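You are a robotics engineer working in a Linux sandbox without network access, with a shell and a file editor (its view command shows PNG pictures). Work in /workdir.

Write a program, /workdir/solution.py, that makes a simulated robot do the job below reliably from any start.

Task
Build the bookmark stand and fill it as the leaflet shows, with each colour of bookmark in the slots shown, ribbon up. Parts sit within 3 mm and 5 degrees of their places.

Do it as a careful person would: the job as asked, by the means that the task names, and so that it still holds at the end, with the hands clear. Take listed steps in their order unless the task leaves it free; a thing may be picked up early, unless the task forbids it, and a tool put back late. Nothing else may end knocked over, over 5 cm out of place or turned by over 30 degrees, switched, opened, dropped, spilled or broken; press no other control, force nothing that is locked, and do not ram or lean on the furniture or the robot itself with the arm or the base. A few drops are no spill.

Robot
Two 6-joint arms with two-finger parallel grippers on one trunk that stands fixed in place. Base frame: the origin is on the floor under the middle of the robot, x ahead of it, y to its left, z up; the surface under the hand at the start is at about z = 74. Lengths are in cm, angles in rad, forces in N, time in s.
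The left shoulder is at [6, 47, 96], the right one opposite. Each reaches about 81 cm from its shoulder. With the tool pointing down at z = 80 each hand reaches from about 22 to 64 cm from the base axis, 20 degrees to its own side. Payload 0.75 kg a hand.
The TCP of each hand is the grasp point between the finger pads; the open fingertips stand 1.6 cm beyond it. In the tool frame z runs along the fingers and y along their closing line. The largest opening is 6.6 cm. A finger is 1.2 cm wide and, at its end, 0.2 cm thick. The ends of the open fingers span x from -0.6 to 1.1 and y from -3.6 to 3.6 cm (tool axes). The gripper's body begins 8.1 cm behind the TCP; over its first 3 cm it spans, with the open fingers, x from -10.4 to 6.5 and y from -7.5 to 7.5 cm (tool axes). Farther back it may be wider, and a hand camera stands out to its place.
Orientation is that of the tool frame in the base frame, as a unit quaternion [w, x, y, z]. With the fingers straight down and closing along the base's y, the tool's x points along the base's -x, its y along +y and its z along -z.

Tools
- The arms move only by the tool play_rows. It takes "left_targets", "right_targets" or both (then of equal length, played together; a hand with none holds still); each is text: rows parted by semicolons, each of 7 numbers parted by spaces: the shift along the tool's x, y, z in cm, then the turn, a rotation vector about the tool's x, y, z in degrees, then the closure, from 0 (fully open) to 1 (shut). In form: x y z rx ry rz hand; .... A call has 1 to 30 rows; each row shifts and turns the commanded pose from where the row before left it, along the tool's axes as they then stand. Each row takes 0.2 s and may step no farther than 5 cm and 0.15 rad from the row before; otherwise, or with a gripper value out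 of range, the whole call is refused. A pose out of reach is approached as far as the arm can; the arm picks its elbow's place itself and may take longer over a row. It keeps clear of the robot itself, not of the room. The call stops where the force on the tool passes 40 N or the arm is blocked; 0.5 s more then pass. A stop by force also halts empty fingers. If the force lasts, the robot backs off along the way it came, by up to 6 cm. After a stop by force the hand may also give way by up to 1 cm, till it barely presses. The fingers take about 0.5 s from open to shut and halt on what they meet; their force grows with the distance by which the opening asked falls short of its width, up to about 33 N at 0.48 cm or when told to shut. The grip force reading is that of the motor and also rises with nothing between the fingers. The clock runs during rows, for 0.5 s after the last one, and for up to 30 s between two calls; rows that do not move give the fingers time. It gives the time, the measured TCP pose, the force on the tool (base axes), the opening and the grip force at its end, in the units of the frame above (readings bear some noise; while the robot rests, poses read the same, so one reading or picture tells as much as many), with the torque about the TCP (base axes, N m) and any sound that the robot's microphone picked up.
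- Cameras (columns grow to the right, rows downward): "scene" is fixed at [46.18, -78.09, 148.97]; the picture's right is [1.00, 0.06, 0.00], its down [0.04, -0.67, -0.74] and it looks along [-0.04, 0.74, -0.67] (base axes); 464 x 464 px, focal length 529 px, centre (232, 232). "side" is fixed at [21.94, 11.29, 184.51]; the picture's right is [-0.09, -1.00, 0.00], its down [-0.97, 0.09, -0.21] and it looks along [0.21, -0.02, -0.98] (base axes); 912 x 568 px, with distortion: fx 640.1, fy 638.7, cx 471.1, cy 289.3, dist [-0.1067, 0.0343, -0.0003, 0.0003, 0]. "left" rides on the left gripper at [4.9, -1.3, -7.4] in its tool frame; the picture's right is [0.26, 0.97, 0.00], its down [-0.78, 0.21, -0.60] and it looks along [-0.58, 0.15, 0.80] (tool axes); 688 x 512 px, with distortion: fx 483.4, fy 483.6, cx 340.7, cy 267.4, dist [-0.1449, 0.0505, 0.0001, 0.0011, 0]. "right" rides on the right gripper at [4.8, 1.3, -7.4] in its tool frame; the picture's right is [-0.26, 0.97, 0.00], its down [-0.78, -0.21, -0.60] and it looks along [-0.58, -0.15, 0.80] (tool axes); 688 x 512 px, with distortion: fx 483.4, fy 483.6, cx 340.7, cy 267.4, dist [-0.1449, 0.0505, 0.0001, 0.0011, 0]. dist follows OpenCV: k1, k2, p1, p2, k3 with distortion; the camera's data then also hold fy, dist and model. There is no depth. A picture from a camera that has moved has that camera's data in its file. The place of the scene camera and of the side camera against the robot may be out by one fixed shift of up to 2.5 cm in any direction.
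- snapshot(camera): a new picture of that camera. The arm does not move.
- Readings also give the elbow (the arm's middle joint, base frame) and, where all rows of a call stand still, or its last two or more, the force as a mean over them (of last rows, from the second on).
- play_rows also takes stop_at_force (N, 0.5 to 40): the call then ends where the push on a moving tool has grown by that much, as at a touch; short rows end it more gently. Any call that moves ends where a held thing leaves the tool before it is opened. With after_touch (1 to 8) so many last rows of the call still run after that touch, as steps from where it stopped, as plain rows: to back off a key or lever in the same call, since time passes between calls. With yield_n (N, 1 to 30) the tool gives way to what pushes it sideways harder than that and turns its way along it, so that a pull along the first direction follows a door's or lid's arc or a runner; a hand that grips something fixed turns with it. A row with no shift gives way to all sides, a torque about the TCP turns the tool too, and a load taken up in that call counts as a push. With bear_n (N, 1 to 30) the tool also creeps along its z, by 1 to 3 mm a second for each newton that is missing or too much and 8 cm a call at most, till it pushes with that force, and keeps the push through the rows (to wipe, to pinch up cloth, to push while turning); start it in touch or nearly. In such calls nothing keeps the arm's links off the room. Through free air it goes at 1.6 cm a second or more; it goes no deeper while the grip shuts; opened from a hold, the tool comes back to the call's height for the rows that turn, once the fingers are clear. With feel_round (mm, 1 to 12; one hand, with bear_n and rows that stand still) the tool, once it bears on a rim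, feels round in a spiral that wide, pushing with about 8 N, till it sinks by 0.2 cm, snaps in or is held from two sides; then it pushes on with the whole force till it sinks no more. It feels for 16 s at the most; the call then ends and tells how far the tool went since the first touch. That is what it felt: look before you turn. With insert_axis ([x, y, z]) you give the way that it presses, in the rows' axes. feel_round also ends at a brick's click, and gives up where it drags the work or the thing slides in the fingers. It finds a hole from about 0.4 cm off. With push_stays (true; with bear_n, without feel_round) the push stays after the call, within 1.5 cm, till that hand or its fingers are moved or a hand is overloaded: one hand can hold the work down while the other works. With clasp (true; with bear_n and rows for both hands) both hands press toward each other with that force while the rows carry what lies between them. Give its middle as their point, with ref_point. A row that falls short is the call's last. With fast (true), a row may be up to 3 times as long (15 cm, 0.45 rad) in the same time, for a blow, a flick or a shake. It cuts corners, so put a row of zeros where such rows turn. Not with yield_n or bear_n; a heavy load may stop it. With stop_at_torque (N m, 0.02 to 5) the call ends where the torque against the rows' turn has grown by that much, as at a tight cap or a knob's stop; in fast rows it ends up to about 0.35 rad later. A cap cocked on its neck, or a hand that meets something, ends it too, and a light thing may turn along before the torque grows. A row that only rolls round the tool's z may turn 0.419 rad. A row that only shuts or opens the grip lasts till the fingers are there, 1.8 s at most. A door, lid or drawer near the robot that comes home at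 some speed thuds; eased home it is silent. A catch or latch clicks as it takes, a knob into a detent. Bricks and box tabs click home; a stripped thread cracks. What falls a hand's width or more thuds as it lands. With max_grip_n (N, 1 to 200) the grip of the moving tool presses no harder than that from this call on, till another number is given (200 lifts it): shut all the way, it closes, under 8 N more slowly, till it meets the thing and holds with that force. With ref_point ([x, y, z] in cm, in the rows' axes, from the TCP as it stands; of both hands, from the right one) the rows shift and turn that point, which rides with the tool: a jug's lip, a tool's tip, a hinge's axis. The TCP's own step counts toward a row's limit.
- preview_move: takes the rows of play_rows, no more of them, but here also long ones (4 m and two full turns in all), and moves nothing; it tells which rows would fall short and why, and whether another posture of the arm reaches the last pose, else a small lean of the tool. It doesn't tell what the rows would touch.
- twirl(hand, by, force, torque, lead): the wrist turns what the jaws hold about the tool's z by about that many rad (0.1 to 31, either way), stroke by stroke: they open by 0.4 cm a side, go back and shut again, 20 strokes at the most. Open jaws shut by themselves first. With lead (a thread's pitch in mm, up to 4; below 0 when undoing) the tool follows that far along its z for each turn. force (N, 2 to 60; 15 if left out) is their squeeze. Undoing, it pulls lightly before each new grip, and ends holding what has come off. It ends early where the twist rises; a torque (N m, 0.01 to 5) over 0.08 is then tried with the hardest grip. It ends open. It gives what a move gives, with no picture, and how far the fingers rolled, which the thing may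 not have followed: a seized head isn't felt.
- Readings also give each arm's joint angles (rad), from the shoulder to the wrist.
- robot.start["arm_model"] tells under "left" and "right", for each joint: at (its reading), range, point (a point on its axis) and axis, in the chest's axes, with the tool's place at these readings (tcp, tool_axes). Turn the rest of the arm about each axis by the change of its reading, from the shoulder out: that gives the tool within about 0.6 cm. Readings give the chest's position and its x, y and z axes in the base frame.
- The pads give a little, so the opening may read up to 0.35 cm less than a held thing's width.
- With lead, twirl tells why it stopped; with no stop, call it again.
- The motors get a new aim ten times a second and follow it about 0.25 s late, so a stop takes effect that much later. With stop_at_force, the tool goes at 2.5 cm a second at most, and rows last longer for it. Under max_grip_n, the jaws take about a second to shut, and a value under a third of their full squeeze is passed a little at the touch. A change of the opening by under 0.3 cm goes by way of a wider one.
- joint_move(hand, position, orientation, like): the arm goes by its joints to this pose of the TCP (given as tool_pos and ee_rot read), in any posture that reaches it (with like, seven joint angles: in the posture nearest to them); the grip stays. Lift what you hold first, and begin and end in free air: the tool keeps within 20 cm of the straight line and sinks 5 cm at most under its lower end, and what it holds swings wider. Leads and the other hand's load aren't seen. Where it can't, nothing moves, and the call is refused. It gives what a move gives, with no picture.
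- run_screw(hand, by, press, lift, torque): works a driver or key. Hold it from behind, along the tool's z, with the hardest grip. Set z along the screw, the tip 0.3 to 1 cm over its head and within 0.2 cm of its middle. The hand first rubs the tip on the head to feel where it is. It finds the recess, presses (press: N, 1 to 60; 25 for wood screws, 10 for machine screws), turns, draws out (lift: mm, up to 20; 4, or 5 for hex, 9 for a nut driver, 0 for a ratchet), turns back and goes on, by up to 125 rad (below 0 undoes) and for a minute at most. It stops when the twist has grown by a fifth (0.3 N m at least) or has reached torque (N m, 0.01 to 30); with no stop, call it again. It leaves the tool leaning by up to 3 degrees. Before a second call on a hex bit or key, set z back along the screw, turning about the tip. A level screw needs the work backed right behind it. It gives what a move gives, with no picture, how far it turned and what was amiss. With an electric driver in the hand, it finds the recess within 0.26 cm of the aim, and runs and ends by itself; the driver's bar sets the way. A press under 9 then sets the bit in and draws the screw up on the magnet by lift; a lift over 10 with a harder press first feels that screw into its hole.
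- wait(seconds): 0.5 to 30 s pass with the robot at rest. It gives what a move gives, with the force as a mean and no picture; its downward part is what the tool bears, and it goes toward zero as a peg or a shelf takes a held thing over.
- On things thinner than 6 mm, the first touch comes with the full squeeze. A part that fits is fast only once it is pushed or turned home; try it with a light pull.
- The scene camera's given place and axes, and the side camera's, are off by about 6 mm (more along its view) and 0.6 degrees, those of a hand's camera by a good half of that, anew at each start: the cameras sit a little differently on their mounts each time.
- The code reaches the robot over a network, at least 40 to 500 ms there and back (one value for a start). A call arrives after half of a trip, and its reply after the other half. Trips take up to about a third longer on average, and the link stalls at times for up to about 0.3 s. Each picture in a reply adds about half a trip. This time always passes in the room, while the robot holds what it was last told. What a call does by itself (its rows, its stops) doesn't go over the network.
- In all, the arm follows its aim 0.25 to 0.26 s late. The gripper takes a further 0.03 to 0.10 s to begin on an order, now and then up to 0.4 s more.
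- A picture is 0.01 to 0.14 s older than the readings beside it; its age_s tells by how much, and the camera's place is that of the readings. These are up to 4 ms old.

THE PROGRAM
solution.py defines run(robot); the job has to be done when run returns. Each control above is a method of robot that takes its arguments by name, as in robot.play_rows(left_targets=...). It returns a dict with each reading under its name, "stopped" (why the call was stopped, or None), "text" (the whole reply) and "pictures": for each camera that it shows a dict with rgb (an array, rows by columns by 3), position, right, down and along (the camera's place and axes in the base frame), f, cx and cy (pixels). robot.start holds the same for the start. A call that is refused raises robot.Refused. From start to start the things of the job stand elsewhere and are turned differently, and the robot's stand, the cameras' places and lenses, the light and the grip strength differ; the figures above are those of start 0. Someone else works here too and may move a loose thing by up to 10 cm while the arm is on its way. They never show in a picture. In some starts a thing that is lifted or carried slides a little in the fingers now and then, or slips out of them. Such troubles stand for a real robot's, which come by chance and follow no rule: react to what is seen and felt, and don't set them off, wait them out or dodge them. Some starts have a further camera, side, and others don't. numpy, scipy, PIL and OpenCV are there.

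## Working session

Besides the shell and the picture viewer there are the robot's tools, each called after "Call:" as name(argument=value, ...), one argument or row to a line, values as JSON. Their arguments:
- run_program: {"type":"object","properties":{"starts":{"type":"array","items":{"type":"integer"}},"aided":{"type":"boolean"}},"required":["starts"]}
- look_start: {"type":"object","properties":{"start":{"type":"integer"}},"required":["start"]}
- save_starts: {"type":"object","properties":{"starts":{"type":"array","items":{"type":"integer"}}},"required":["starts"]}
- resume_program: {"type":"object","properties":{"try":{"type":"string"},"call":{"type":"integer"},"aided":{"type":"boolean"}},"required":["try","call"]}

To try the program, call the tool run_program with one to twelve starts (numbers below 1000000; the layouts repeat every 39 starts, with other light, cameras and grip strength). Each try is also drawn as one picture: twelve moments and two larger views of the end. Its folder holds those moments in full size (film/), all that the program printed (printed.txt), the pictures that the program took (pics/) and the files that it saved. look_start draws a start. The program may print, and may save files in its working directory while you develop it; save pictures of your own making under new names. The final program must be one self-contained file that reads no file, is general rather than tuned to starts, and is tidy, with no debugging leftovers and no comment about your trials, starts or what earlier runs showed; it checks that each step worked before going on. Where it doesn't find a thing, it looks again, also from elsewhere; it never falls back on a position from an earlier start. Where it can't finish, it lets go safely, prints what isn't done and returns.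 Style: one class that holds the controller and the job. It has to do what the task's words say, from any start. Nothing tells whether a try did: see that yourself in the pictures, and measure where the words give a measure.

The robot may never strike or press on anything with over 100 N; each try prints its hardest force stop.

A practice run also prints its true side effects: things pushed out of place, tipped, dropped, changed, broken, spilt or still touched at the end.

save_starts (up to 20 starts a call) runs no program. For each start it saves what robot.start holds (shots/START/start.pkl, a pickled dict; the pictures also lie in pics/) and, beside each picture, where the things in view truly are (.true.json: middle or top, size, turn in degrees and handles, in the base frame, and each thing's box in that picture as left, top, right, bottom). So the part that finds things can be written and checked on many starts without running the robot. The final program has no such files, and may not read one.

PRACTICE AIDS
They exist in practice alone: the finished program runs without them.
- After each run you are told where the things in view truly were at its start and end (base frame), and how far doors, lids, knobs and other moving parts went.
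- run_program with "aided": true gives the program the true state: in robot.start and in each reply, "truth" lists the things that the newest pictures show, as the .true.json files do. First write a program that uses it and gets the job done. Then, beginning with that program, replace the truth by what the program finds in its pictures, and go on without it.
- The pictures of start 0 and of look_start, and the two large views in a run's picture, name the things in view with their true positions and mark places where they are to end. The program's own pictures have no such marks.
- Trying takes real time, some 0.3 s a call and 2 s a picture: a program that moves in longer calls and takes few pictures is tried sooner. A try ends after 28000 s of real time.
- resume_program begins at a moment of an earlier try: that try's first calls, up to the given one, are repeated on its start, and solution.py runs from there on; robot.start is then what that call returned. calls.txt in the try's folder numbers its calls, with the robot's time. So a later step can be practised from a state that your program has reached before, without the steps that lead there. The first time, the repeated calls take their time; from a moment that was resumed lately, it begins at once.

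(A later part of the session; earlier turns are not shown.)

```bash
cd /workdir/dev && cat plan.py find.py hook.py exp7.py
```

```text
#---

    # ------------------------------------------------------------ planning

    def room(self):
        """Boxes that no arm may enter: the table, the robot's own stand, and what stands behind and beside the rack."""
        rack = self.where("room") if "room" in self.nodes else flat(49, 28, TABLE, -90)
        leaflet = rack @ frame((0, 14, 0), turn("x", -30))
        return [(np.eye(4), np.array([(-99, -99, 0), (-99, -99, 0)]), np.array([(199, 99, TABLE), (17.5, 99, 85)])),
                (rack, np.array([(-99, -99, 0), (20, 16, 0)]), np.array([(-37, 99, 199), (199, 99, 10)])),
                (leaflet, np.array([(-23, 0, 0)]), np.array([(23, 9, 32)]))]

    def distances(self, points, ignore=(), room=True):
        """How far points are from the room and from the things that no hand holds, up to 12 cm."""
        ignore = [*ignore, *map(self.held, HANDS)]
        solids = [(self.where(name), self.nodes[name].shape.low, self.nodes[name].shape.high)
                  for name in self.things() if name not in ignore]
        nearest = np.full(points.shape[:-1], 12.0)
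        for pose, low, high in solids + (self.room() if room else []):
            local = apply(inv(pose), points)
            near = box_distance(local, low.min(0)[None], high.max(0)[None]) < nearest
            nearest[near] = np.minimum(nearest[near], box_distance(local[near], low, high))
        return nearest

    def load_balls(self, hand):
        name, balls = self.held(hand), hand_balls(hand, self.reading[hand + "_opening"])
        if name is None:
            return balls
        probes = apply(self.relative(name, hand), self.nodes[name].shape.probes)
        return np.vstack([balls, np.c_[probes, np.full(len(probes), 0.3)]])

    def clearance(self, hand, poses, balls=None, ignore=(), other=True):
        """For each tool pose, how far the arm and its load stay from everything else."""
        centres, radii = arm_balls(self.arms[hand].links, poses, self.load_balls(hand) if balls is None else balls)
        free = (self.distances(centres, ignore) - radii).min(1)
        return np.minimum(free, self.arm_gap(OTHER[hand], centres, radii) - 1) if other else free

    def arm_gap(self, hand, centres, radii, poses=()):
        """How far sets of balls stay from an arm, as it stands and in any of some poses."""
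        poses = np.array([self.where(hand), *poses])
        others, sizes = arm_balls(self.arms[hand].links, poses, self.load_balls(hand))
        gaps = cdist(centres.reshape(-1, 3), others.reshape(-1, 3)) - np.tile(sizes, len(poses))
        return (gaps.min(1).reshape(centres.shape[:2]) - radii).min(1)

    def reach(self, hand, poses):
        """How far the joints stay from their limits at these true tool poses."""
        angles = self.as_read(hand, poses)
        return np.minimum(angles - JOINT_LOW, JOINT_HIGH - angles).min(-1)

    def route(self, hand, goal, attempts=60):
        """A way for the joints to a tool pose, bowed as far as needed to keep clear; and how clear it is."""
        links, here = self.arms[hand].links, self.where(hand)
        first, last = inverse(links, here), inverse(links, goal)
        parts = np.linspace(0, 1, 41)[:, None]
        blend = np.hstack([(1 - parts) ** 3, 3 * parts * (1 - parts) ** 2, 3 * parts ** 2 * (1 - parts), parts ** 3])
        ends = np.minimum(self.clearance(hand, np.array([here, goal])), 3) - 0.2
        best = (-np.inf, None)
        if self.arm_gap(OTHER[hand], *arm_balls(links, goal[None], self.load_balls(hand)))[0] < 4:
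            return best
        for attempt in range(attempts):
            shifts = np.tile((0.0, 0, (0, 4, 8, 14, 22, 32)[attempt % 6]), (2, 1)) + self.rng.normal(size=(2, 3)) * 2 * (attempt // 6)
            bows = inverse(links, np.array([frame(shifts[0]) @ here, frame(shifts[1]) @ goal]))
            bows[:, 5] = (first[5], last[5]) + wrap(bows[:, 5] - (first[5], last[5]), 2 * np.pi)
            poses = tool_poses(links, blend @ np.vstack([first, np.clip(bows, JOINT_LOW, JOINT_HIGH), last]))
            needed = np.minimum(3, (ends + 0.15 * cdist(poses[:, :3, 3], poses[[0, -1], :3, 3])).min(1))
            best = max(best, ((self.clearance(hand, poses) - needed).min(), poses), key=lambda item: item[0])
            if best[0] >= 0:
                break
        return best

    def travel(self, hand, goal, speed=4.5):
        """Takes a hand to a pose through free air; the other arm makes way if it must."""
        other = OTHER[hand]
        spare, poses = self.route(hand, goal, 4 if self.held(hand) else 24)
        if spare < 0:
            if not self.held(other) and separation(self.where(other), HOME[other]) > 5:
                other_spare, other_poses = self.route(other, HOME[other])
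                if other_spare > -1:
                    self.glide(other, other_poses, speed)
            spare, poses = self.route(hand, goal)
        if spare < -1.5:
            raise Trouble(f"the {hand} arm finds no free way")
        self.glide(hand, poses, speed)
        if not self.arms[hand].in_step and self.clearance(hand, goal[None])[0] > 0.8:
            self.renew_command(hand)

    def glide(self, hand, poses, speed):
        links = self.arms[hand].links
        gone = np.cumsum([0] + [separation(a, b) + 1e-6 for a, b in zip(poses, poses[1:])])
        angles = [np.interp(gone[-1] * eased(gone[-1], speed), gone, joint) for joint in inverse(links, poses).T]
        if not self.follow(hand, tool_poses(links, np.transpose(angles))):
            raise Trouble(f"the {hand} arm was stopped on its way: {self.reading['stopped']}")

    def viewpoint(self, hand, points, distance, heading=None, pitch=55, avoid=()):
        """A free tool pose whose camera has a clear sight of some points, about along a heading and a pitch."""
        count, arm, target = 600, self.arms[hand], points.mean(0)
        outward = np.degrees(np.arctan2(*(target - arm.links.shoulder)[1::-1]))
        wishes = np.array([outward if heading is None else heading, pitch, 0, distance, 0, 0])
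        offsets = self.rng.normal(size=(count, 6)) * self.rng.uniform(0.2, 1.5, (count, 1))
        choices = wishes + offsets * (30, 14, 10, 0.2 * distance, 0.06, 0.06)
        axes = turn("ZYX", choices[:, :3])
        sight = np.c_[choices[:, 4], choices[:, 5] - 0.16, np.ones(count)]
        aside = Rotation.from_rotvec(np.cross(sight / norm(sight, axis=1)[:, None], (0, 0, 1))).as_matrix()
        eyes = target - axes[:, :, 0] * np.maximum(choices[:, 3:4], 14)
        poses = frames(eyes, axes[:, :, [1, 2, 0]] @ aside) @ self.relative(hand, hand + " camera")
        cost = (offsets ** 2).sum(1) + 20 * np.maximum(0.25 - self.reach(hand, poses), 0)
        chosen = np.flatnonzero(self.reach(hand, poses) > 0.05)
        poses, eyes, cost = poses[chosen], eyes[chosen], cost[chosen]
        if len(chosen):
            free = np.minimum(self.clearance(hand, poses, other=False),
                              self.arm_gap(OTHER[hand], *arm_balls(arm.links, poses, self.load_balls(hand)), avoid) - 2)
            cost += 1000 * (free < 3.2)
            for point in points:
                rays = eyes[:, None] + np.linspace(0, 0.8, 12)[:, None] * (point - eyes)[:, None]
                past_arm = self.arm_gap(OTHER[hand], rays, np.zeros(12), avoid)
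                scene = [(self.nodes[name].shape, frame(-point) @ self.where(name))
                         for name in self.things() if self.nodes[name].parent not in HANDS]
                behind = np.mean([hidden(eyes - point - (0, 0, drop), scene) for drop in (0, 3)], 0)
                cost += (0.7 * np.maximum(4 - past_arm, 0) + 12 * behind) / len(points)
        if not len(chosen) or cost.min() > 1000:
            return None
        return poses[np.argmin(cost)]
#---

    # ------------------------------------------------------------ finding things

    def lay_out_kit(self):
        """Enters the things of the kit; the rack, the holder and the loose parts are yet to be found."""
        self.add("rack", None, np.eye(4), ROUGH, rack_shape())
        for name, x in (("side 1", -7.2), ("side 2", 7.2)):
            self.add(name, "rack", flat(x, 9.4, 3.8), spread(0.1, 0.06, 0.06, 1, 0.5, 0.4), side_shape())
        for name, y, height, colour in (("sign", 0.8, 4.0, "rose"), ("back board", 5.0, 5.6, "sky")):
            self.add(name, "rack", flat(0, y, 0.8), spread(0.2, 0.06, 0.03, 1.5, 0.1, 0.3),
                     shape(*notched(0.2, height, 1.0), colour))
        self.add("holder", None, np.eye(4), ROUGH, holder_shape())
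        for index, name in enumerate(BOOKMARKS):
            self.add(name, "holder", flat((index % 4 - 1.5) * 5.8, 9 * (index // 4) - 4.5, 1.0),
                     spread(0.08, 0.06, 0.03, 1.5, 0.4, 0.8), bookmark_shape(" ".join(PALETTE)))
        self.add("base", None, np.eye(4), ROUGH, base_shape())
        for name in RAILS:
            self.add(name, None, np.eye(4), ROUGH, rail_shape())
        for name in ("rack", "holder", "base", *RAILS):
            self.nodes[name].lost = True

    def missing(self):
        return [name for name, node in self.nodes.items() if node.lost]

    def suppose(self, name, pose, view):
        """Puts a thing where a search by colour saw it."""
        lying = spread(30, 30, 0.4, 3, 1.5, 90) if name in RAILS else spread(30, 30, 0.02, 0.05, 0.05, 90)
        self.add(name, None, pose, lying)
        self.absorb(self.sensitivity(name, view.camera), inv(spread(1, 0.8, 1e4, 1e4, 1e4, 3)), JITTER)

    def discover(self, view, name):
        """Searches a picture for a thing and what rides on it."""
        taken = np.zeros_like(view.covered)
        for other in self.things():
            body = self.nodes[other].shape
            if body.colour != "white":
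                paint(taken, view, apply(self.relative(other, view.camera), body.points))
        members = [(self.nodes[member].shape, self.relative(member, name)) for member in self.family(name)]
        rest, found = flat(0, 0, TABLE + 0.4 * (name in RAILS)), []
        for score, pose in search_colours(view, self.where(view.camera), taken, members, rest, self.rng):
            self.suppose(name, pose, view)
            fit = None
            for _ in range(2 if score > 0.08 else 0):
                fit = self.try_fit(view, name, ROUGH, together=True, start=fit and fit.pose)
                self.note("cand", name, score, pose, fit)
                if fit and fit.good and fit.share > 0.45 and fit.edges * fit.colour > (0.28 if members[1:] else 0.55):
                    found.append((fit.edges * fit.colour * fit.share, pose, fit))
                if not fit or fit.edges > 0.8 or fit.colour < 0.35:
                    break
        self.nodes[name].lost = True
        if found:
            _, pose, fit = max(found, key=lambda item: item[0])
            self.suppose(name, pose, view)
            self.correct(name, view.camera, fit.pose, fit.information, ROUGH)
            self.update(view, self.family(name))
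            if name == "rack" and "room" not in self.nodes:
                self.add("room", None, flat(*self.where("rack")[:3, 3], -90), JITTER)

    def refit(self, view, name, slack):
        """Looks for a thing farther round its place; tells whether it is there."""
        for scale in (1, 9):
            fit = self.try_fit(view, name, scale * slack + ROUGH, together=True)
            if fit and fit.good and fit.weakest > 0.3:
                self.note("refit", name, inv(self.relative(name, view.camera)) @ fit.pose, fit.edges, fit.weakest)
                self.loosen(name, scale * slack)
                self.correct(name, view.camera, fit.pose, fit.information, ROUGH)
                self.update(view, self.family(name))
                return True
        return False

    def sees(self, view, name, slack):
        """Whether a picture shows a thing at its place or near it."""
        fit = view.fits.get(name)
        return bool(fit) and (fit.good or fit.amount > 30 and self.refit(view, name, slack))

    def count_colours(self, view):
        """Adds up, for each bookmark in the holder, how much of it shows each colour."""
        if not any(fit.good for name, fit in view.fits.items() if name in self.family("holder")):
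            return
        for name in self.family("holder")[1:]:
            body, pose = self.nodes[name].shape, self.relative(name, view.camera)
            inside = np.zeros_like(view.covered)
            paint(inside, view, apply(pose, box_corners(body.low[0], body.high[0])))
            inside = cv2.erode(inside, np.ones((7, 7))) > view.covered
            points = apply(pose, surface_points(body, 400, self.rng))
            pixels = project(view, points[~hidden(points, self.scene(view))])
            chroma = pick(view.chroma, pixels[in_picture(view, pixels) & pick(inside, pixels)])
            self.votes[BOOKMARKS.index(name)] += [likeness(chroma * (1, 1, 0), colour) @ (1 - chroma[:, 2])
                                                  for colour in PALETTE]

    def sort_bookmarks(self):
        """Names the bookmarks' colours, two of each, looking from more sides while two could be mistaken."""
        for heading, pitch in ((0, 45), (50, 35), (-50, 35), (100, 50), (-100, 50), (140, 60), (-140, 60)):
            self.look_at("right", apply(self.where("holder"), (0, 0, 8)), 36 - abs(heading) / 10, heading, pitch)
            shares = self.votes / (self.votes.sum(1, keepdims=True) + 20)
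            colours = linear_sum_assignment(np.tile(shares, 2), maximize=True)[1] % len(PALETTE)
            leads = shares[range(len(colours)), colours][:, None] - shares[:, colours]
            for name, colour in zip(BOOKMARKS, colours):
                self.nodes[name].shape.colour = PALETTE[colour]
            self.note("colours", heading, colours, shares[range(8), colours])
            if (leads + leads.T)[colours[:, None] != colours].min() > 0.5:
                return

    def look(self, hand):
        """Takes a picture, corrects the estimate with it and searches it for what has moved or is missing."""
        for name in BOOKMARKS:
            if self.nodes[name].parent == "base":
                self.loosen(name, SWAY)
        view = self.update(self.snap(hand))
        for name in self.things():
            fits = [view.fits[member] for member in self.family(name) if member in view.fits]
            failed = sum(fit.amount for fit in fits if not fit.good)
            if self.nodes[name].parent is None and failed > 70 + 3 * sum(fit.amount for fit in fits if fit.good):
                self.nodes[name].lost = not self.refit(view, name, spread(0.5, 0.5, 0.01, 0.02, 0.02, 2))
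        for name in self.missing():
            self.discover(view, name)
        self.count_colours(view)
        return view

    def look_at(self, hand, points, distance, heading=None, pitch=55, avoid=()):
        pose = self.viewpoint(hand, np.array(points, float, ndmin=2), distance, heading, pitch, avoid)
        if pose is None:
            return None
        self.travel(hand, pose)
        return self.look(hand)
#---
import pickle as _pk, time as _time, traceback as _tb, copy as _copy, os as _os
np.set_printoptions(linewidth=220, suppress=True, precision=2, legacy='1.25')
_TN = {'rack': ('wood parts board', 1.9), 'holder': ('bookmark holder', 1.6), 'base': ('stand base', .7), 'side': ('stepped side', 2.3),
       'rail': ('slotted rail', 1.1), 'sign': ('pink sign', 2), 'back': ('back board', 2.8), 'bookmark': (' bookmark', 7.7)}
_DEG = np.array([1, 1, 1, 57.3, 57.3, 57.3])
class Tap:
    def __init__(s, robot):
        s.r = robot; s.start = robot.start; s.Refused = robot.Refused; s.n = 0; s.truth = robot.start.get('truth'); s.f = open('log.txt', 'w', buffering=1); s.clock = 0; s.t0 = _time.time()
    def log(s, *a): print('%d|%.0f|' % (s.n, s.clock), *a, file=s.f)
    def snapshot(s, camera):
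        r = s.r.snapshot(camera=camera); s.n += 1; s.pic = r['pictures'][camera]; s.truth = r.get('truth'); return r
    def __getattr__(s, k):
        def call(**kw):
            r = getattr(s.r, k)(**kw); s.n += 1; s.clock = r.get('clock', s.clock)
            extra = [l for l in r['text'].split('\n') if not l.startswith(('left_', 'right_', 'chest', 'clock', 'left joints', 'right joints'))]
            if extra or r.get('stopped'): s.log('TEXT', extra or r.get('stopped'))
            return r
        return call
class Dev(BookmarkStand):
    def __init__(s, robot):
        s.depth = 0; _os.makedirs('st', exist_ok=True); super().__init__(Tap(robot))
    def note(s, *a):
        if isinstance(a[0], str) and a[0] == 'STEP': _pk.dump(s.state(), open('st/step%d.state' % s.robot.n, 'wb'))
        if isinstance(a[0], str) and a[0] == 'cand':
            f = a[4]; a = (a[0], a[1], '%.2f' % a[2], a[3][:2, 3], '%.0f' % yaw_of(a[3]), f and 'e%.2f c%.2f sh%.2f su%.1f' % (f.edges, f.colour, f.share, f.surprise))
        s.robot.log(*[round(float(x), 3) if isinstance(x, float) else untwist(x) * _DEG if isinstance(x, np.ndarray) and x.shape == (4, 4) else x for x in a])
    def state(s):
        d = {k: v for k, v in vars(s).items() if k not in ('robot', 'nodes', 'arms', 'reading')}
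        d['reading'] = {k: v for k, v in s.reading.items() if k not in ('pictures', 'truth')}
        d['nodes'] = {n: Record(**{**vars(v), 'shape': v.shape and v.shape.colour}) for n, v in s.nodes.items()}
        d['arms'] = {h: Record(**{**vars(a), 'view': Record(cast=a.view.cast)}) for h, a in s.arms.items()}
        return d
    def snap(s, hand):
        d = _pk.dumps(s.state()); v = super().snap(hand); p = dict(s.robot.pic); p['rgb'] = cv2.imencode('.png', p['rgb'], [cv2.IMWRITE_PNG_COMPRESSION, 1])[1]
        _pk.dump((hand, d, p, s.robot.truth), open('st/%04d.pkl' % s.robot.n, 'wb')); return v
    def play(s, hand, commands, **kw):
        a = s.arms[hand]; rec = dict(n=s.robot.n, hand=hand, q0=a.angles.copy(), c0=inverse(a.links, a.command), c=inverse(a.links, np.array(commands)), way=a.way.copy(), learnt=a.learnt.copy(), held=s.held(hand), by=[f.name for f in _tb.extract_stack(limit=5)][:-1])
        try: return super().play(hand, commands, **kw)
        finally:
            rec.update(q1=a.angles.copy(), F=s.reading[hand + '_contact_force'], o=s.reading[hand + '_opening']); _pk.dump(rec, open('moves.pkl', 'ab'))
    def true(s, n):
        key, dz = _TN[n.split()[0]]; T = s.where(n); c = apply(T, (0, 0, dz))
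        t = [x for x in s.robot.truth or [] if x['name'].endswith(key)]
        if not t: return ''
        x = min(t, key=lambda x: norm(c - x['centre'])); e = c - x['centre']
        return '(%.1f %.1f %.1f y%.0f t%d/%.0f)' % (*e, wrap(yaw_of(T) - x['yaw'], 180), x['tilt'], np.degrees(np.arccos(min(1, T[2, 2]))))
    def update(s, view, names=None):
        v = super().update(view, names)
        s.robot.log('SEE', view.camera[0], '; '.join('%s%s %.2f/%.2f/%.2f/%.0f/%.1f%s' % ('' if f.good else '!', n.replace('bookmark ', 'bm'), f.edges, f.weakest, f.colour, f.amount, f.surprise, s.true(n)) for n, f in v.fits.items() if not names or n in names))
        return v
def run(robot):
    try:
        if robot.start.get('clock', 9) > 1:
            d = _pk.load(open(open('/workdir/dev/resume.txt').read().strip(), 'rb'))
            s = Dev.__new__(Dev); st = _pk.load(open('/workdir/shots/0/start.pkl', 'rb')); s0 = BookmarkStand(Record(start=st)); vars(s).update(vars(s0)); vars(s).update(d); s.robot = Tap(robot); _os.makedirs('st', exist_ok=True)
            for n, v in s.nodes.items():
                if v.shape: v.shape = Record(**{**vars(s0.nodes[n].shape), 'colour': v.shape})
            s.finish()
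        else:
            s = Dev(robot); s.work()
    except Exception: s.robot.log(_tb.format_exc()); print(_tb.format_exc()[-150:])
    s.robot.log('END real %.0f cpu %.0f' % (_time.time() - s.robot.t0, _time.process_time()))
#---
def finish(s):
    h = 'right'; names = s.family('holder')[1:]
    for rep in range(3):
        for name in (names[0], names[1], names[3]):
            for f in (4, 200):
                g = [g for g in grasps_of(name) if g.tilt == -25 and (s.where(name) @ g.tool)[1, 0] > 0][0]
                s.reach_for(h, g, f); P = s.where(h); H = s.where('holder'); w = s.reading['right_opening'], s.reading['right_finger_force']
                s.move(h, raised(P, 1.9), speed=1.0); F = s.reading['right_contact_force'][2]; dz = (s.where(h) - P)[2, 3]
                s.snap(h); t = [x for x in s.robot.truth if x['name'].endswith('holder')]; n = s.robot.n
                s.move(h, P, speed=.6, learn=False); s.let_go(h, g, 'holder'); s.loosen('holder', 9 * NUDGE)
                s.add(name, 'holder', flat((BOOKMARKS.index(name) % 4 - 1.5) * 5.8, 9 * (BOOKMARKS.index(name) // 4) - 4.5, 1.0), spread(0.08, 0.06, 0.03, 1.5, 0.4, 0.8))
                s.look(h); s.survey()
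                s.note('X', n, name[-1], f, w, F, dz, t and (t[0]['centre'][2], t[0]['tilt']), untwist(inv(H) @ s.where('holder'))[[0, 1, 5]] * (1, 1, 57))
Dev.finish = finish
```

```bash
cd /workdir/dev && cat geo.py parts.py
```

```text
"""Builds the bookmark stand and fills it, guided by the two hand cameras."""
from itertools import product
from types import SimpleNamespace as Record

import cv2
import numpy as np
from numpy.linalg import inv, norm
from scipy.optimize import linear_sum_assignment
from scipy.spatial.distance import cdist
from scipy.spatial.transform import Rotation


# ---------------------------------------------------------------- poses

def frame(position=(0, 0, 0), rotation=None):
    pose = np.eye(4)
    pose[:3, 3] = position
    if rotation is not None:
        pose[:3, :3] = rotation
    return pose


def frames(positions, rotations):
    poses = np.tile(np.eye(4), (len(positions), 1, 1))
    poses[:, :3, 3], poses[:, :3, :3] = positions, rotations
    return poses


def raised(pose, height):
    return frame((0, 0, height)) @ pose


def turn(axis, degrees):
    return Rotation.from_euler(axis, degrees, degrees=True).as_matrix()


def flat(x, y, z, yaw=0.0):
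    return frame((x, y, z), turn("z", yaw))


def yaw_of(pose):
    return np.degrees(np.arctan2(pose[1, 0], pose[0, 0]))


def wrap(degrees, period=360.0):
    return (degrees + period / 2) % period - period / 2


def apply(pose, points):
    return np.asarray(points, float) @ pose[:3, :3].T + pose[:3, 3]


def twist(vector):
    """The pose for a shift (cm) and a rotation vector (rad)."""
    return frame(vector[:3], cv2.Rodrigues(np.array(vector[3:], float))[0])


def untwist(pose):
    return np.concatenate([pose[:3, 3], Rotation.from_matrix(pose[:3, :3]).as_rotvec()])


def skew(v):
    return np.array([[0, -v[2], v[1]], [v[2], 0, -v[0]], [-v[1], v[0], 0]])


def adjoint(pose):
    """Maps a small twist in the pose's own axes to the same motion in its parent's axes."""
    rotation = pose[:3, :3]
    return np.block([[rotation, skew(pose[:3, 3]) @ rotation], [np.zeros((3, 3)), rotation]])


def spread(x, y, z, about_x, about_y, about_z):
    """The covariance of a twist from its deviations in cm and degrees."""
    return np.diag(np.square([x, y, z, *np.radians([about_x, about_y, about_z])]))


# ---------------------------------------------------------------- shapes

def prism(outline, y0, y1):
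    """Edges of an anticlockwise (x, z) outline drawn out along y: ends, face normals, convexity."""
    points = np.array([(x, 0.0, z) for x, z in outline])
    steps = np.roll(points, -1, 0) - points
    normals = np.stack([steps[:, 2], 0 * steps[:, 1], -steps[:, 0]], 1) / norm(steps, axis=1)[:, None]
    y = np.array([0.0, 1, 0])
    edges = []
    for i, (point, step, normal) in enumerate(zip(points, steps, normals)):
        edges.append((point + y0 * y, point + step + y0 * y, normal, -y, True))
        edges.append((point + y1 * y, point + step + y1 * y, normal, y, True))
        edges.append((point + y0 * y, point + y1 * y, normal, normals[i - 1], step @ normals[i - 1] < 0))
    return edges


def block(x0, x1, y0, y1, z0, z1):
    return prism([(x0, z0), (x1, z0), (x1, z1), (x0, z1)], y0, y1)


def rim(x0, x1, y0, y1, z):
    """The edges round the mouth of a slot."""
    corners = np.array([(x0, y0, z), (x1, y0, z), (x1, y1, z), (x0, y1, z)], float)
    up = np.array([0.0, 0, 1])
    return [(a, b, up, np.cross(up, b - a) / norm(b - a), True) for a, b in zip(corners, np.roll(corners, -1, 0))]


def box_distance(points, low, high):
    """The distance from points to the nearest of some boxes; negative inside."""
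    beyond = np.maximum(low - points[..., None, :], points[..., None, :] - high)
    return (norm(np.maximum(beyond, 0), axis=-1) + np.minimum(beyond.max(-1), 0)).min(-1)


def box_corners(low, high):
    return np.array([(x, y, z) for x in (low[0], high[0]) for y in (low[1], high[1]) for z in (low[2], high[2])])


def shape(edges, solids, colour, spacing=0.3, rounding=0.0):
    """Sample points along the edges, with boxes (x0, x1, y0, y1, z0, z1) that hide what is behind."""
    rows = []
    for a, b, first, second, convex in edges:
        count = max(1, int(norm(b - a) / spacing))
        for part in (np.arange(count) + 0.5) / count:
            rows.append([*(a + part * (b - a)), *((b - a) / norm(b - a)), *first, *second, convex, count])
    rows = np.array(rows, float)
    solids = np.array(solids, float).reshape(-1, 3, 2)
    return Record(points=rows[:, :3], along=rows[:, 3:6], first=rows[:, 6:9], second=rows[:, 9:12],
                  convex=rows[:, 12] > 0, weight=np.clip(np.sqrt(12 / rows[:, 13]), 0.35, 1.5),
                  low=solids[..., 0], high=solids[..., 1], colour=colour, rounding=rounding,
                  probes=rows[np.unique(np.floor(rows[:, :3] / 2.2), axis=0, return_index=True)[1], :3])
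from geo import *
#---
TABLE = 74.0
WIDEST = 6.6
FINGERTIP = np.array([0.3, 0, 1.6])
BASE_TOP = 1.4
SIDE_X = 11.2
SLOTS = (-7.65, -2.55, 2.55, 7.65)
SLOT_FLOOR = 0.7
HALF_TURN = flat(0, 0, 0, 180)


def leaflet_steps():
    """What goes where on the base, in the leaflet's order. The sign's side is -y.

    The gates are the heights above its place at which an edge of the part has to find a slot or a notch.
    """
    steps = [("right side", "side", flat(SIDE_X, 0, BASE_TOP, 90), [1.0]),
             ("left side", "side", flat(-SIDE_X, 0, BASE_TOP, 90), [1.0]),
             ("back board", "back board", flat(0, 5.4, BASE_TOP + 3.2), [2.4, 1.0]),
             ("back rail", "rail", flat(0, 3.4, BASE_TOP + 4.0), [1.6, 0.8]),
             ("front rail", "rail", flat(0, -2.2, BASE_TOP + 0.8), [1.6, 0.8]),
             ("sign", "sign", flat(0, -5.4, BASE_TOP + 0.2), [2.2, 1.0])]
    for row, rail, colours in (("front", steps[4], "green pink yellow blue"), ("back", steps[3], "yellow blue green pink")):
        steps += [(f"{colour} bookmark of the {row} row", colour, rail[2] @ frame((x, 0, SLOT_FLOOR)), [2.2 - SLOT_FLOOR])
                  for x, colour in zip(SLOTS, colours.split())]
    return [Record(label=label, kind=kind, pose=pose, gates=gates, part=None, done=False)
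            for label, kind, pose, gates in steps]


def leading_points(name):
    """The two points of a part that have to find their way in."""
    x, z = {"side": (3.5, -1), "bookmark": (2.25, 0)}.get(name.split()[0], (SIDE_X, 0))
    return np.array([(-x, 0, z), (x, 0, z)])


def base_shape():
    edges = block(-12.8, 12.8, -6.5, 6.5, 0, BASE_TOP)
    solids = [(-10.86, 10.86, -6.5, 6.5, 0, BASE_TOP), (-12.8, 12.8, -6.5, -3.54, 0, BASE_TOP),
              (-12.8, 12.8, 3.54, 6.5, 0, BASE_TOP), (11.66, 12.8, -6.5, 6.5, 0, BASE_TOP),
              (-12.8, -11.66, -6.5, 6.5, 0, BASE_TOP)]
    for x in (-SIDE_X, SIDE_X):
        edges += rim(x - 0.34, x + 0.34, -3.54, 3.54, BASE_TOP - 0.13)
    return shape(edges, solids, "pine")


def side_shape():
    def notch(middle, half, floor, top):
        return [(middle + half + 0.12, top), (middle + half, top - 0.12), (middle + half, floor),
                (middle - half, floor), (middle - half, top - 0.12), (middle - half - 0.12, top)]

    outline = [(-6.4, 0), (-3.5, 0), (-3.5, -1), (3.5, -1), (3.5, 0), (6.4, 0), (6.4, 5.3), (6.1, 5.6),
               *notch(5.4, 0.25, 4.2, 5.6), *notch(3.4, 1.25, 4.8, 5.6), (1.3, 5.6), (0.2, 2.4),
               *notch(-2.2, 1.25, 1.6, 2.4), *notch(-5.4, 0.25, 1.2, 2.4), (-6.1, 2.4), (-6.4, 2.1)]
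    columns = [(-6.4, 6.4, 0, 1.2), (-3.5, 3.5, -1, 1.6), (-6.4, -5.65, 0, 2.25), (-5.15, -3.45, 0, 2.33),
               (-0.95, 6.4, 0, 2.33), (0.82, 6.4, 0, 4.2), (1.05, 5.15, 0, 4.8), (1.3, 2.15, 0, 5.53),
               (4.65, 5.15, 0, 5.53), (5.65, 6.4, 0, 5.35)]
    return shape(prism(outline, -0.3, 0.3), [(a, b, -0.3, 0.3, c, d) for a, b, c, d in columns], "ply", 0.2)


def notched(half, height, depth):
    """Edges and boxes of a cross piece with a notch for each side."""
    outline = [(-12.6, 0)]
    for x in (-SIDE_X, SIDE_X):
        outline += [(x - 0.47, 0), (x - 0.35, 0.12), (x - 0.35, depth),
                    (x + 0.35, depth), (x + 0.35, 0.12), (x + 0.47, 0)]
    outline += [(12.6, 0), (12.6, height), (-12.6, height)]
    spans = [(-12.6, 12.6, depth), (-10.8, 10.8, 0), (11.6, 12.6, 0), (-12.6, -11.6, 0)]
    return prism(outline, -half, half), [(a, b, -half, half, z, height) for a, b, z in spans]


def rail_shape():
    edges, _ = notched(1.2, 2.2, 0.8)
    solids = notched(1.2, 2.0, 0.8)[1] + [(-12.6, 12.6, 0.33, 1.2, 0.8, 2.2), (-12.6, 12.6, -1.2, -0.33, 0.8, 2.2)]
    for x in SLOTS:
        edges += rim(x - 2.3, x + 2.3, -0.2, 0.2, 2.07)
    return shape(edges, solids, "orange")


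def bookmark_shape(colour):
    edges = block(-2.25, 2.25, -0.15, 0.15, 0, 14) + block(-0.53, 0.53, -0.08, 0.08, 13.8, 15.35)
    return shape(edges, [(-2.21, 2.21, -0.12, 0.12, 0.03, 13.97), (-0.47, 0.47, -0.03, 0.03, 14, 15.3)], colour, 0.3, 0.08)


def blocks_shape(solids):
    return shape([edge for solid in solids for edge in block(*solid)], solids, "white", 0.4)


def rack_shape():
    clips = [(x - 1, x + 1, y + d - 0.3, y + d + 0.3, 0.8, 2.0)
             for x in (-7, 7) for y in (0.8, 5.0) for d in (-0.58, 0.58)]
    return blocks_shape([(-14, 14, -11, 11, 0, 0.8), (-12.7, 12.7, 8.3, 10.5, 0.8, 3.8)] + clips)


def holder_shape():
    return blocks_shape([(-13, 13, -7.5, 7.5, 0, 1.0)]
                        + [(-11.8, 11.8, y - 0.8, y + 0.8, 1.0, 3.2) for y in (-4.5, 4.5)])


def finger_corners(opening, side):
    """The last 3 cm of a finger in the tool frame: four corners at its end, four farther up."""
    corners = np.array([(-0.21, 0, 1.6), (0.81, 0, 1.6), (0.81, 0.16, 1.6), (-0.21, 0.16, 1.6),
                        (-1.15, 0.25, -1.4), (1.45, 0.25, -1.4), (1.45, 1.38, -1.4), (-1.15, 1.38, -1.4)])
    return (corners + (0, opening / 2, 0)) * (1, side, 1)


def fingers_shape():
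    """The outline of the open fingers as the hand's own camera sees it."""
    edges = []
    for side in (-1, 1):
        corners = finger_corners(WIDEST, side)
        inward, x, z = np.array([0.0, -side, 0]), np.array([1.0, 0, 0]), np.array([0.0, 0, 1])
        edges += [(corners[0], corners[1], inward, z, True), (corners[0], corners[4], inward, -x, True),
                  (corners[2], corners[6], x, -inward, True)]
    return shape(edges, [], "grey", 0.05)
```

```bash
cd /workdir/dev && cat arm.py && ./lg 021_46 | cut -c1-220 | tail -12; cat sm lg
```

```text
from geo import *
#---
# ---------------------------------------------------------------- arm kinematics

DOWN = np.diag([-1.0, 1, -1])
STRETCHED = turn("y", -90) @ DOWN
JOINT_LOW = np.array([-2.9, -1.7, -1.25, -2.0, 0.2, -2.95])
JOINT_HIGH = np.array([2.9, 1.2, 1.1, 2.0, 2.15, 2.95])


def arm_links(start, hand):
    """Shoulder and link lengths of an arm that yaws, pitches twice and ends in a roll-pitch-roll wrist."""
    model = start["arm_model"][hand]
    shoulder, elbow, wrist = np.array(model["point"])[[1, 3, 5]]
    upper = elbow - shoulder
    out = np.sign(upper[:2] @ (wrist - shoulder)[:2]) * norm(upper[:2])
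    return Record(shoulder=shoulder + start["chest position"], upper=norm(upper), fore=norm(wrist - elbow),
                  hand=norm(model["tcp"] - wrist), crook=np.arctan2(out, upper[2]) - model["at"][1],
                  mirror=np.sign(model["axis"][0][2]))


def forward(links, angles):
    """The tool's pose, its Jacobian in tool axes, and the joints' places."""
    rotation, point, axes, points = np.eye(3), links.shoulder, [], []
    upper = links.upper * np.array([np.sin(links.crook), 0, np.cos(links.crook)])
    none = np.zeros(3)
    for axis, angle, link in zip((2, 1, 1, 0, 1, 0), angles,
                                 (none, upper, (links.fore, 0, 0), none, none, (links.hand, 0, 0))):
        axes.append(rotation[:, axis])
        points.append(point)
        rotation = rotation @ cv2.Rodrigues(np.eye(3)[axis] * angle)[0]
        point = point + rotation @ link
    rotation, axes, points = rotation @ STRETCHED, np.array(axes), np.array(points)
    jacobian = np.hstack([np.cross(axes, point - points) @ rotation, axes @ rotation]).T
    return frame(point, rotation), jacobian, points


def tool_poses(links, angles):
    """The tool's poses for many sets of joint angles."""
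    upper = Rotation.from_euler("ZY", angles[:, :2] + (0, links.crook))
    forearm = Rotation.from_euler("ZY", np.c_[angles[:, 0], angles[:, 1] + angles[:, 2]])
    hand = forearm * Rotation.from_euler("XYX", angles[:, 3:])
    return frames(links.shoulder + upper.apply((0, 0, links.upper)) + forearm.apply((links.fore, 0, 0))
                  + hand.apply((links.hand, 0, 0)), hand.as_matrix() @ STRETCHED)


def inverse(links, poses):
    """Joint angles (elbow up) for one pose or many; beyond reach the elbow comes out straight."""
    wrist = poses[..., :3, 3] - links.hand * poses[..., :3, 2] - links.shoulder
    bend = np.arccos(np.clip(((wrist ** 2).sum(-1) - links.upper ** 2 - links.fore ** 2)
                             / (2 * links.upper * links.fore), -1, 1))
    lean = (np.arctan2(norm(wrist[..., :2], axis=-1), wrist[..., 2])
            - np.arctan2(links.fore * np.sin(bend), links.upper + links.fore * np.cos(bend)))
    heading = np.arctan2(wrist[..., 1], wrist[..., 0])
    forearm = Rotation.from_euler("ZY", np.stack([heading, lean + bend - np.pi / 2], -1)).inv().as_matrix()
    rest = forearm @ poses[..., :3, :3] @ STRETCHED.T
    return np.stack([heading, lean - links.crook, bend + links.crook - np.pi / 2,
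                     np.arctan2(rest[..., 1, 0], -rest[..., 2, 0]), np.arccos(np.clip(rest[..., 0, 0], -1, 1)),
                     np.arctan2(rest[..., 0, 1], rest[..., 0, 2])], -1)


def joint_margin(links, poses):
    angles = inverse(links, poses)
    return np.minimum(angles - JOINT_LOW, JOINT_HIGH - angles).min(-1)


def joint_play(links, angles):
    """How far each motor's aim must lead its joint: against the arm's weight, and against friction."""
    pose, _, points = forward(links, angles)
    ahead = np.array([np.cos(angles[0]), np.sin(angles[0]), 0])
    elbow, wrist, hand = (np.array([points[2], points[3], apply(pose, (0, 0, -11))]) - links.shoulder) @ ahead
    on_shoulder, on_elbow = elbow + wrist / 2 + hand, wrist / 2 + hand - 1.5 * elbow
    sag = np.array([0, -0.22 * on_shoulder, -0.2 * on_elbow, 0, 0, 0])
    friction = np.array([5, max(4, 0.13 * on_shoulder), 6, 1.5, 1.5, 4])
    return sag / 1000, friction / 1000


def facing(yaw, tilt=0.0):
    """Fingers down with the camera looking along yaw, then tipped forward."""
    return turn("z", yaw) @ turn("y", -tilt) @ DOWN


def grasps_of(name):
    """The ways to pinch a thing. With an offset, one fingertip goes into a slot and the other outside its wall."""
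    def holds(point, width, opening, steepest, lean, cost=0.0, offset=(0, 0, 0), yaws=(0, 180), best=0):
        for yaw, tilt in product(yaws, range(-steepest, steepest + 1, 5)):
            tool = frame(point, facing(yaw, tilt)) @ frame(-FINGERTIP)
            yield Record(name=name, point=np.array(point, float), tool=tool, taking=tool, width=width, opening=opening,
                         release=width + 0.4 if any(offset) else min(opening, 3.5), lean=lean, offset=np.array(offset, float),
                         tilt=tilt, cost=cost + ((tilt - best) / 30) ** 2)

    ways = {"base": [holds((12.17 * end, 0, 0.65), 1.26, 2.1, 35, 0, 0, (0.16 * end, 0, 0), (-90, 90)) for end in (-1, 1)],
            "side": [holds((x, 0, z), 0.6, 2.4, 45, 12, cost) for x, z, cost in ((0.5, 1.2, 0), (2, 3.2, 0.3))],
            "back": [holds((x, 0, 3.7), 0.4, 2.2, 35, 8, abs(x) / 3) for x in (-3, 0, 3)],
            "sign": [holds((x, 0, 2.3), 0.4, 1.8, 35, 8, abs(x) / 3) for x in (-3, 0, 3)],
            "rail": [holds((0, 0, 0.9), 2.4, 4.0, 35, 0)]
                    + [holds((x, y, 1.53), 1.0, 1.7, 5, 0, 1.5, (0, y / 3, 0)) for x in (-1.2, 1.2) for y in (-0.7, 0.7)],
            "bookmark": [holds((0, 0, 12.2), 0.3, 2.4, 35, 8, best=-10)]}
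    return [grasp for way in ways[name.split()[0]] for grasp in way]


def between(first, last, parts):
    """Poses on the straight way between two."""
    step = untwist(inv(first) @ last)
    return np.array([first @ twist(step * part) for part in parts])


def eased(length, speed):
    """Parts of a way, one for each row, that start and end gently."""
    count = int(1.3 * length / speed + 0.7 * np.sqrt(length)) + 1
    return np.sin(np.pi / 2 * np.arange(1, count + 1) / count) ** 2


def separation(first, last):
    """A length for the way between two poses, a turn counted at the length of the hand."""
    step = untwist(inv(first) @ last)
    return np.hypot(norm(step[:3]), 20 * norm(step[3:]))


def hand_balls(hand, opening):
    """Balls (x, y, z, radius) that cover a gripper, in its tool frame; the first eight are the fingers."""
    finger = [(0.3, 0.25, 1.05, 0.55), (0.2, 0.55, -0.4, 0.95), (0.2, 1.0, -2.5, 1.6), (0.6, 1.3, -5.5, 2.6)]
    side = 1 if hand == "right" else -1
    return np.array([(x, sign * (opening / 2 + y), z, radius) for x, y, z, radius in finger for sign in (-1, 1)]
                    + [(0, y, -9.3, 2.3) for y in (-6.3, -3, 0, 3, 6.3)]
                    + [(5.5, 1.4 * side, -8.2, 1.5), (3.5, side, -10, 1.5), (0, 0, -13, 3.5), (0, 0, -17, 3.5),
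                       (-8.8, 0, -12.2, 3.6), (-4.5, 0, -14, 2.2)])


def arm_balls(links, poses, carried):
    """Centres (pose, ball, xyz) and radii of balls that cover an arm and what its tool carries."""
    angles = inverse(links, poses)
    heading, lean = angles[:, 0], angles[:, 1] + links.crook
    elbow = links.shoulder + links.upper * np.stack(
        [np.cos(heading) * np.sin(lean), np.sin(heading) * np.sin(lean), np.cos(lean)], 1)
    wrist = poses[:, :3, 3] - links.hand * poses[:, :3, 2]
    forearm = wrist[:, None] + np.linspace(0, 1, 6)[:, None] * (elbow - wrist)[:, None]
    tool = carried[:, :3] @ poses[:, :3, :3].transpose(0, 2, 1) + poses[:, None, :3, 3]
    return np.concatenate([tool, forearm], 1), np.append(carried[:, 3], [5.0] * 6)
4 at grasp [-.11 .05 -0. -.18 -.31 .27]
5 width 1.08 [.05 .06 -.33 -.12 -.29 -.02]
 s.finish()
 s.reach_for(h, g, f); P = s.where(h); H = s.where('holder'); w = s.reading['right_opening'], s.reading['right_finger_force']
<run_path>.Trouble: the fingers missed the bookmark 1
7 END real 15 cpu 2
#!/bin/bash
# sm RUN : one summary line per start
for d in /workdir/runs/$1_start*; do s=${d##*start}; echo "== $s placed $(grep -c PLACED $d/log.txt) $(grep -c DONE $d/log.txt) $(tail -1 $d/log.txt)"; ./lg $1_$s "TROUBLE\|DROP\|stopped in\|Error\|leans" | cut -c1-${2:-130}; done
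#!/bin/bash
# lg RUN_START [grep-args] : log without SEE/cand lines
d=$(ls -d /workdir/runs/${1/_/_start} | tail -1); shift
grep -v " SEE \| cand \| colour \|File \|self\.\|Traceback\|raise \|^  *[~^]" $d/log.txt | tr -s ' ' | sed 's/\[ /[/g; s/ \]/]/g; s/\b0\.\([0-9]\)/.\1/g; s/|[0-9]*|//' | grep "${@:-.}" | cut -c1-260
```

```bash
cd /workdir/dev && for s in 46 47 48 49 50 51; do echo == $s; ./lg 020_$s "grasp bookmark\|width" | tail -16 | cut -c1-110; done; cat d7.py
```

```text
== 46
40 width .58 [.04 -.18 .27 .57 .04 .31]
132 width .58 [-.05 -.02 -.03 -.08 .31 -.11]
157 width .29 [.09 .03 -.04 -.06 .29 -.11]
188 width .94 [.07 -.01 -.1 -.16 .08 .28]
217 width 2.3 [-.13 .05 -.09 -.24 -.23 -.13]
245 width .29 [.02 -.1 .06 -.02 .05 -.04]
293 grasp bookmark 7 .252 [0. 0. 12.2] -25 -91.736 .0
299 width .18 [.07 .02 -.12 -.23 -.04 .53]
317 grasp bookmark 5 .111 [0. 0. 12.2] -20 -91.696 .0
325 width .22 [.05 .01 .02 -.08 -.1 .36]
344 grasp bookmark 8 .0 [0. 0. 12.2] -10 88.248 .0
350 width .18 [-.11 .03 .16 -.09 .14 .24]
370 grasp bookmark 6 .0 [0. 0. 12.2] -10 -91.811 .0
375 width .22 [-.1 .11 .16 -.11 -.17 .04]
394 grasp bookmark 1 .25 [0. 0. 12.2] -25 -91.922 .0
399 width .22 [.03 -.06 -.12 .47 -.04 .05]
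== 47
239 grasp bookmark 4 .0 [0. 0. 12.2] -10 -89.284 .0
244 width .2 [-.04 -.04 .07 .28 -.03 -.21]
262 grasp bookmark 1 .0 [0. 0. 12.2] -10 -89.247 .0
267 width .2 [-.07 -.08 -.02 .35 -.24 -.06]
286 grasp bookmark 3 .0 [0. 0. 12.2] -10 -89.239 .0
291 width .2 [.12 -.16 -.03 .1 -.16 -.25]
317 grasp bookmark 3 .0 [0. 0. 12.2] -10 -89.218 .0
322 width .2 [.09 -.06 -.09 -.06 .04 -.31]
338 grasp bookmark 8 .25 [0. 0. 12.2] -25 -89.179 .0
343 width .2 [-.06 .1 -.04 .23 .06 -.03]
363 grasp bookmark 6 .028 [0. 0. 12.2] -15 -89.272 .0
369 width .2 [0. -.17 -.06 .38 -.03 -.14]
390 grasp bookmark 7 .0 [0. 0. 12.2] -10 -89.155 .0
395 width .2 [-.11 .01 -.15 -.22 -.08 .07]
416 grasp bookmark 5 .028 [0. 0. 12.2] -15 -89.124 .0
421 width .2 [-.21 -.06 .26 .06 .07 -0.]
== 48
212 grasp bookmark 7 .028 [0. 0. 12.2] -15 -88.535 .0
217 width .18 [-.04 -.06 -.03 .24 -.01 -.17]
237 grasp bookmark 5 .0 [0. 0. 12.2] -10 -88.603 .0
243 width .18 [.02 .05 .03 -.35 .1 -.18]
264 grasp bookmark 8 .0 [0. 0. 12.2] -10 -88.614 .0
270 width .18 [-.07 .04 .23 .16 .13 -.03]
289 grasp bookmark 6 .0 [0. 0. 12.2] -10 -88.677 .0
295 width .18 [.08 -.01 -.09 .42 -.05 .01]
313 grasp bookmark 1 .255 [0. 0. 12.2] -25 -88.562 .0
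318 width .18 [.02 -.17 .02 -.02 -.21 .37]
336 grasp bookmark 3 .028 [0. 0. 12.2] -15 -88.597 .0
342 width .18 [-.04 -.12 -.02 .1 -.16 -.41]
368 grasp bookmark 2 .0 [0. 0. 12.2] -10 -88.576 .0
374 width .18 [.02 -.03 -.16 .16 .01 .33]
392 grasp bookmark 4 .0 [0. 0. 12.2] -10 91.441 .0
397 width .18 [-.22 -.07 .39 .19 -.34 -.11]
== 49
67 width .55 [-.02 .13 -.35 -.14 -.02 .26]
90 width .55 [-.15 -.01 -.07 -.06 -.04 .04]
128 width .27 [.1 .07 -.08 .01 .29 .13]
171 width .9 [.05 -.05 -.02 .25 -.05 .4]
202 width 2.31 [.07 -.04 .01 -.03 .22 .05]
233 width .27 [-.02 -.05 -.03 .2 -.05 .15]
254 grasp bookmark 7 .111 [0. 0. 12.2] -20 -93.215 .0
260 width .19 [.03 .03 -.01 -.25 -.08 -.16]
279 grasp bookmark 5 .0 [0. 0. 12.2] -10 -93.319 .0
285 width .19 [.03 .09 .15 -.25 -.08 .35]
304 grasp bookmark 8 .0 [0. 0. 12.2] -10 -93.323 .0
310 width .19 [-0. -.07 .13 -.23 .24 -.1]
332 grasp bookmark 6 .0 [0. 0. 12.2] -10 -93.33 .0
338 width .19 [.05 -.02 -0. -.08 .09 -.01]
358 grasp bookmark 1 .25 [0. 0. 12.2] -25 -93.418 .0
365 width .19 [-.11 .05 .24 -.21 -.12 .37]
== 50
227 grasp bookmark 2 .028 [0. 0. 12.2] -15 -88.02 .0
234 width .2 [.06 -.1 .09 .15 .27 -.01]
254 grasp bookmark 4 .0 [0. 0. 12.2] -10 -87.961 .0
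259 width .2 [.04 -.1 -.07 -.07 .04 .13]
280 grasp bookmark 1 .0 [0. 0. 12.2] -10 -88.002 .0
285 width .2 [.08 .09 -.21 -.06 .22 -.41]
305 grasp bookmark 3 .0 [0. 0. 12.2] -10 -88.07 .0
310 width .2 [.1 .07 -.07 -.07 .21 .16]
335 grasp bookmark 8 .25 [0. 0. 12.2] -25 -88.163 .0
340 width .2 [-0. -.04 -.02 -.19 -.14 .02]
361 grasp bookmark 6 .028 [0. 0. 12.2] -15 -88.255 .0
366 width .2 [-.06 -.08 -.12 -.26 .09 -.33]
386 grasp bookmark 7 .0 [0. 0. 12.2] -10 -88.231 .0
391 width .2 [.05 0. -.03 .15 -.05 .08]
429 grasp bookmark 5 1.228 [0. 0. 12.2] -35 -88.914 4.0
435 width .2 [-.11 -.11 .12 .45 -.04 -.06]
== 51
168 width 2.31 [.07 .02 .07 .07 .05 .01]
210 width .29 [.03 -.16 -.03 -.22 -.24 -.14]
245 grasp bookmark 7 .028 [0. 0. 12.2] -15 -88.557 .0
250 width .18 [-.01 .04 -.09 -.05 -.12 .02]
269 grasp bookmark 5 .0 [0. 0. 12.2] -10 -88.526 .0
275 width .18 [-.07 .15 -.05 .05 -.14 .13]
296 grasp bookmark 8 .0 [0. 0. 12.2] -10 -88.508 .0
302 width .18 [-.01 .18 .07 .08 -.08 -.17]
322 grasp bookmark 6 .0 [0. 0. 12.2] -10 -88.545 .0
328 width .18 [-.02 .09 .06 -.22 .07 -.28]
415 grasp bookmark 1 .25 [0. 0. 12.2] -25 -88.636 .0
421 width .18 [-.06 .08 -.03 -.24 -.07 -.02]
439 grasp bookmark 3 .028 [0. 0. 12.2] -15 -88.654 .0
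445 width .18 [-.07 .09 -.01 .17 -.08 -.43]
465 grasp bookmark 2 .0 [0. 0. 12.2] -10 -89.669 .0
471 width .18 [.01 .16 .3 -.5 .14 -.05]
from rep import *
from rep import _s0
for r in sys.argv[1:]:
    M=moves(r);print(r)
    for i,m in enumerate(M):
        if 'pick_up' in m['by'] and 'reach_for' not in m['by'] and m['held'] and m['held'].startswith(os.environ.get('N','book')) and m['by'][-3]=='pick_up':
            L=_s0.links[m['hand']];a,b=forward(L,m['q0'])[0],forward(L,m['q1'])[0];g=M[i-1]
            print('  ',m['n'],m['held'][-1],'at',a[:2,3].round(0),'d',b[:3,3]-a[:3,3],'rot',57.3*Rotation.from_matrix(b[:3,:3]@a[:3,:3].T).as_rotvec(),'q',m['q1'][1:3],'F',g['F'][2],m['F'][2],M[i+1]['F'][2])
```

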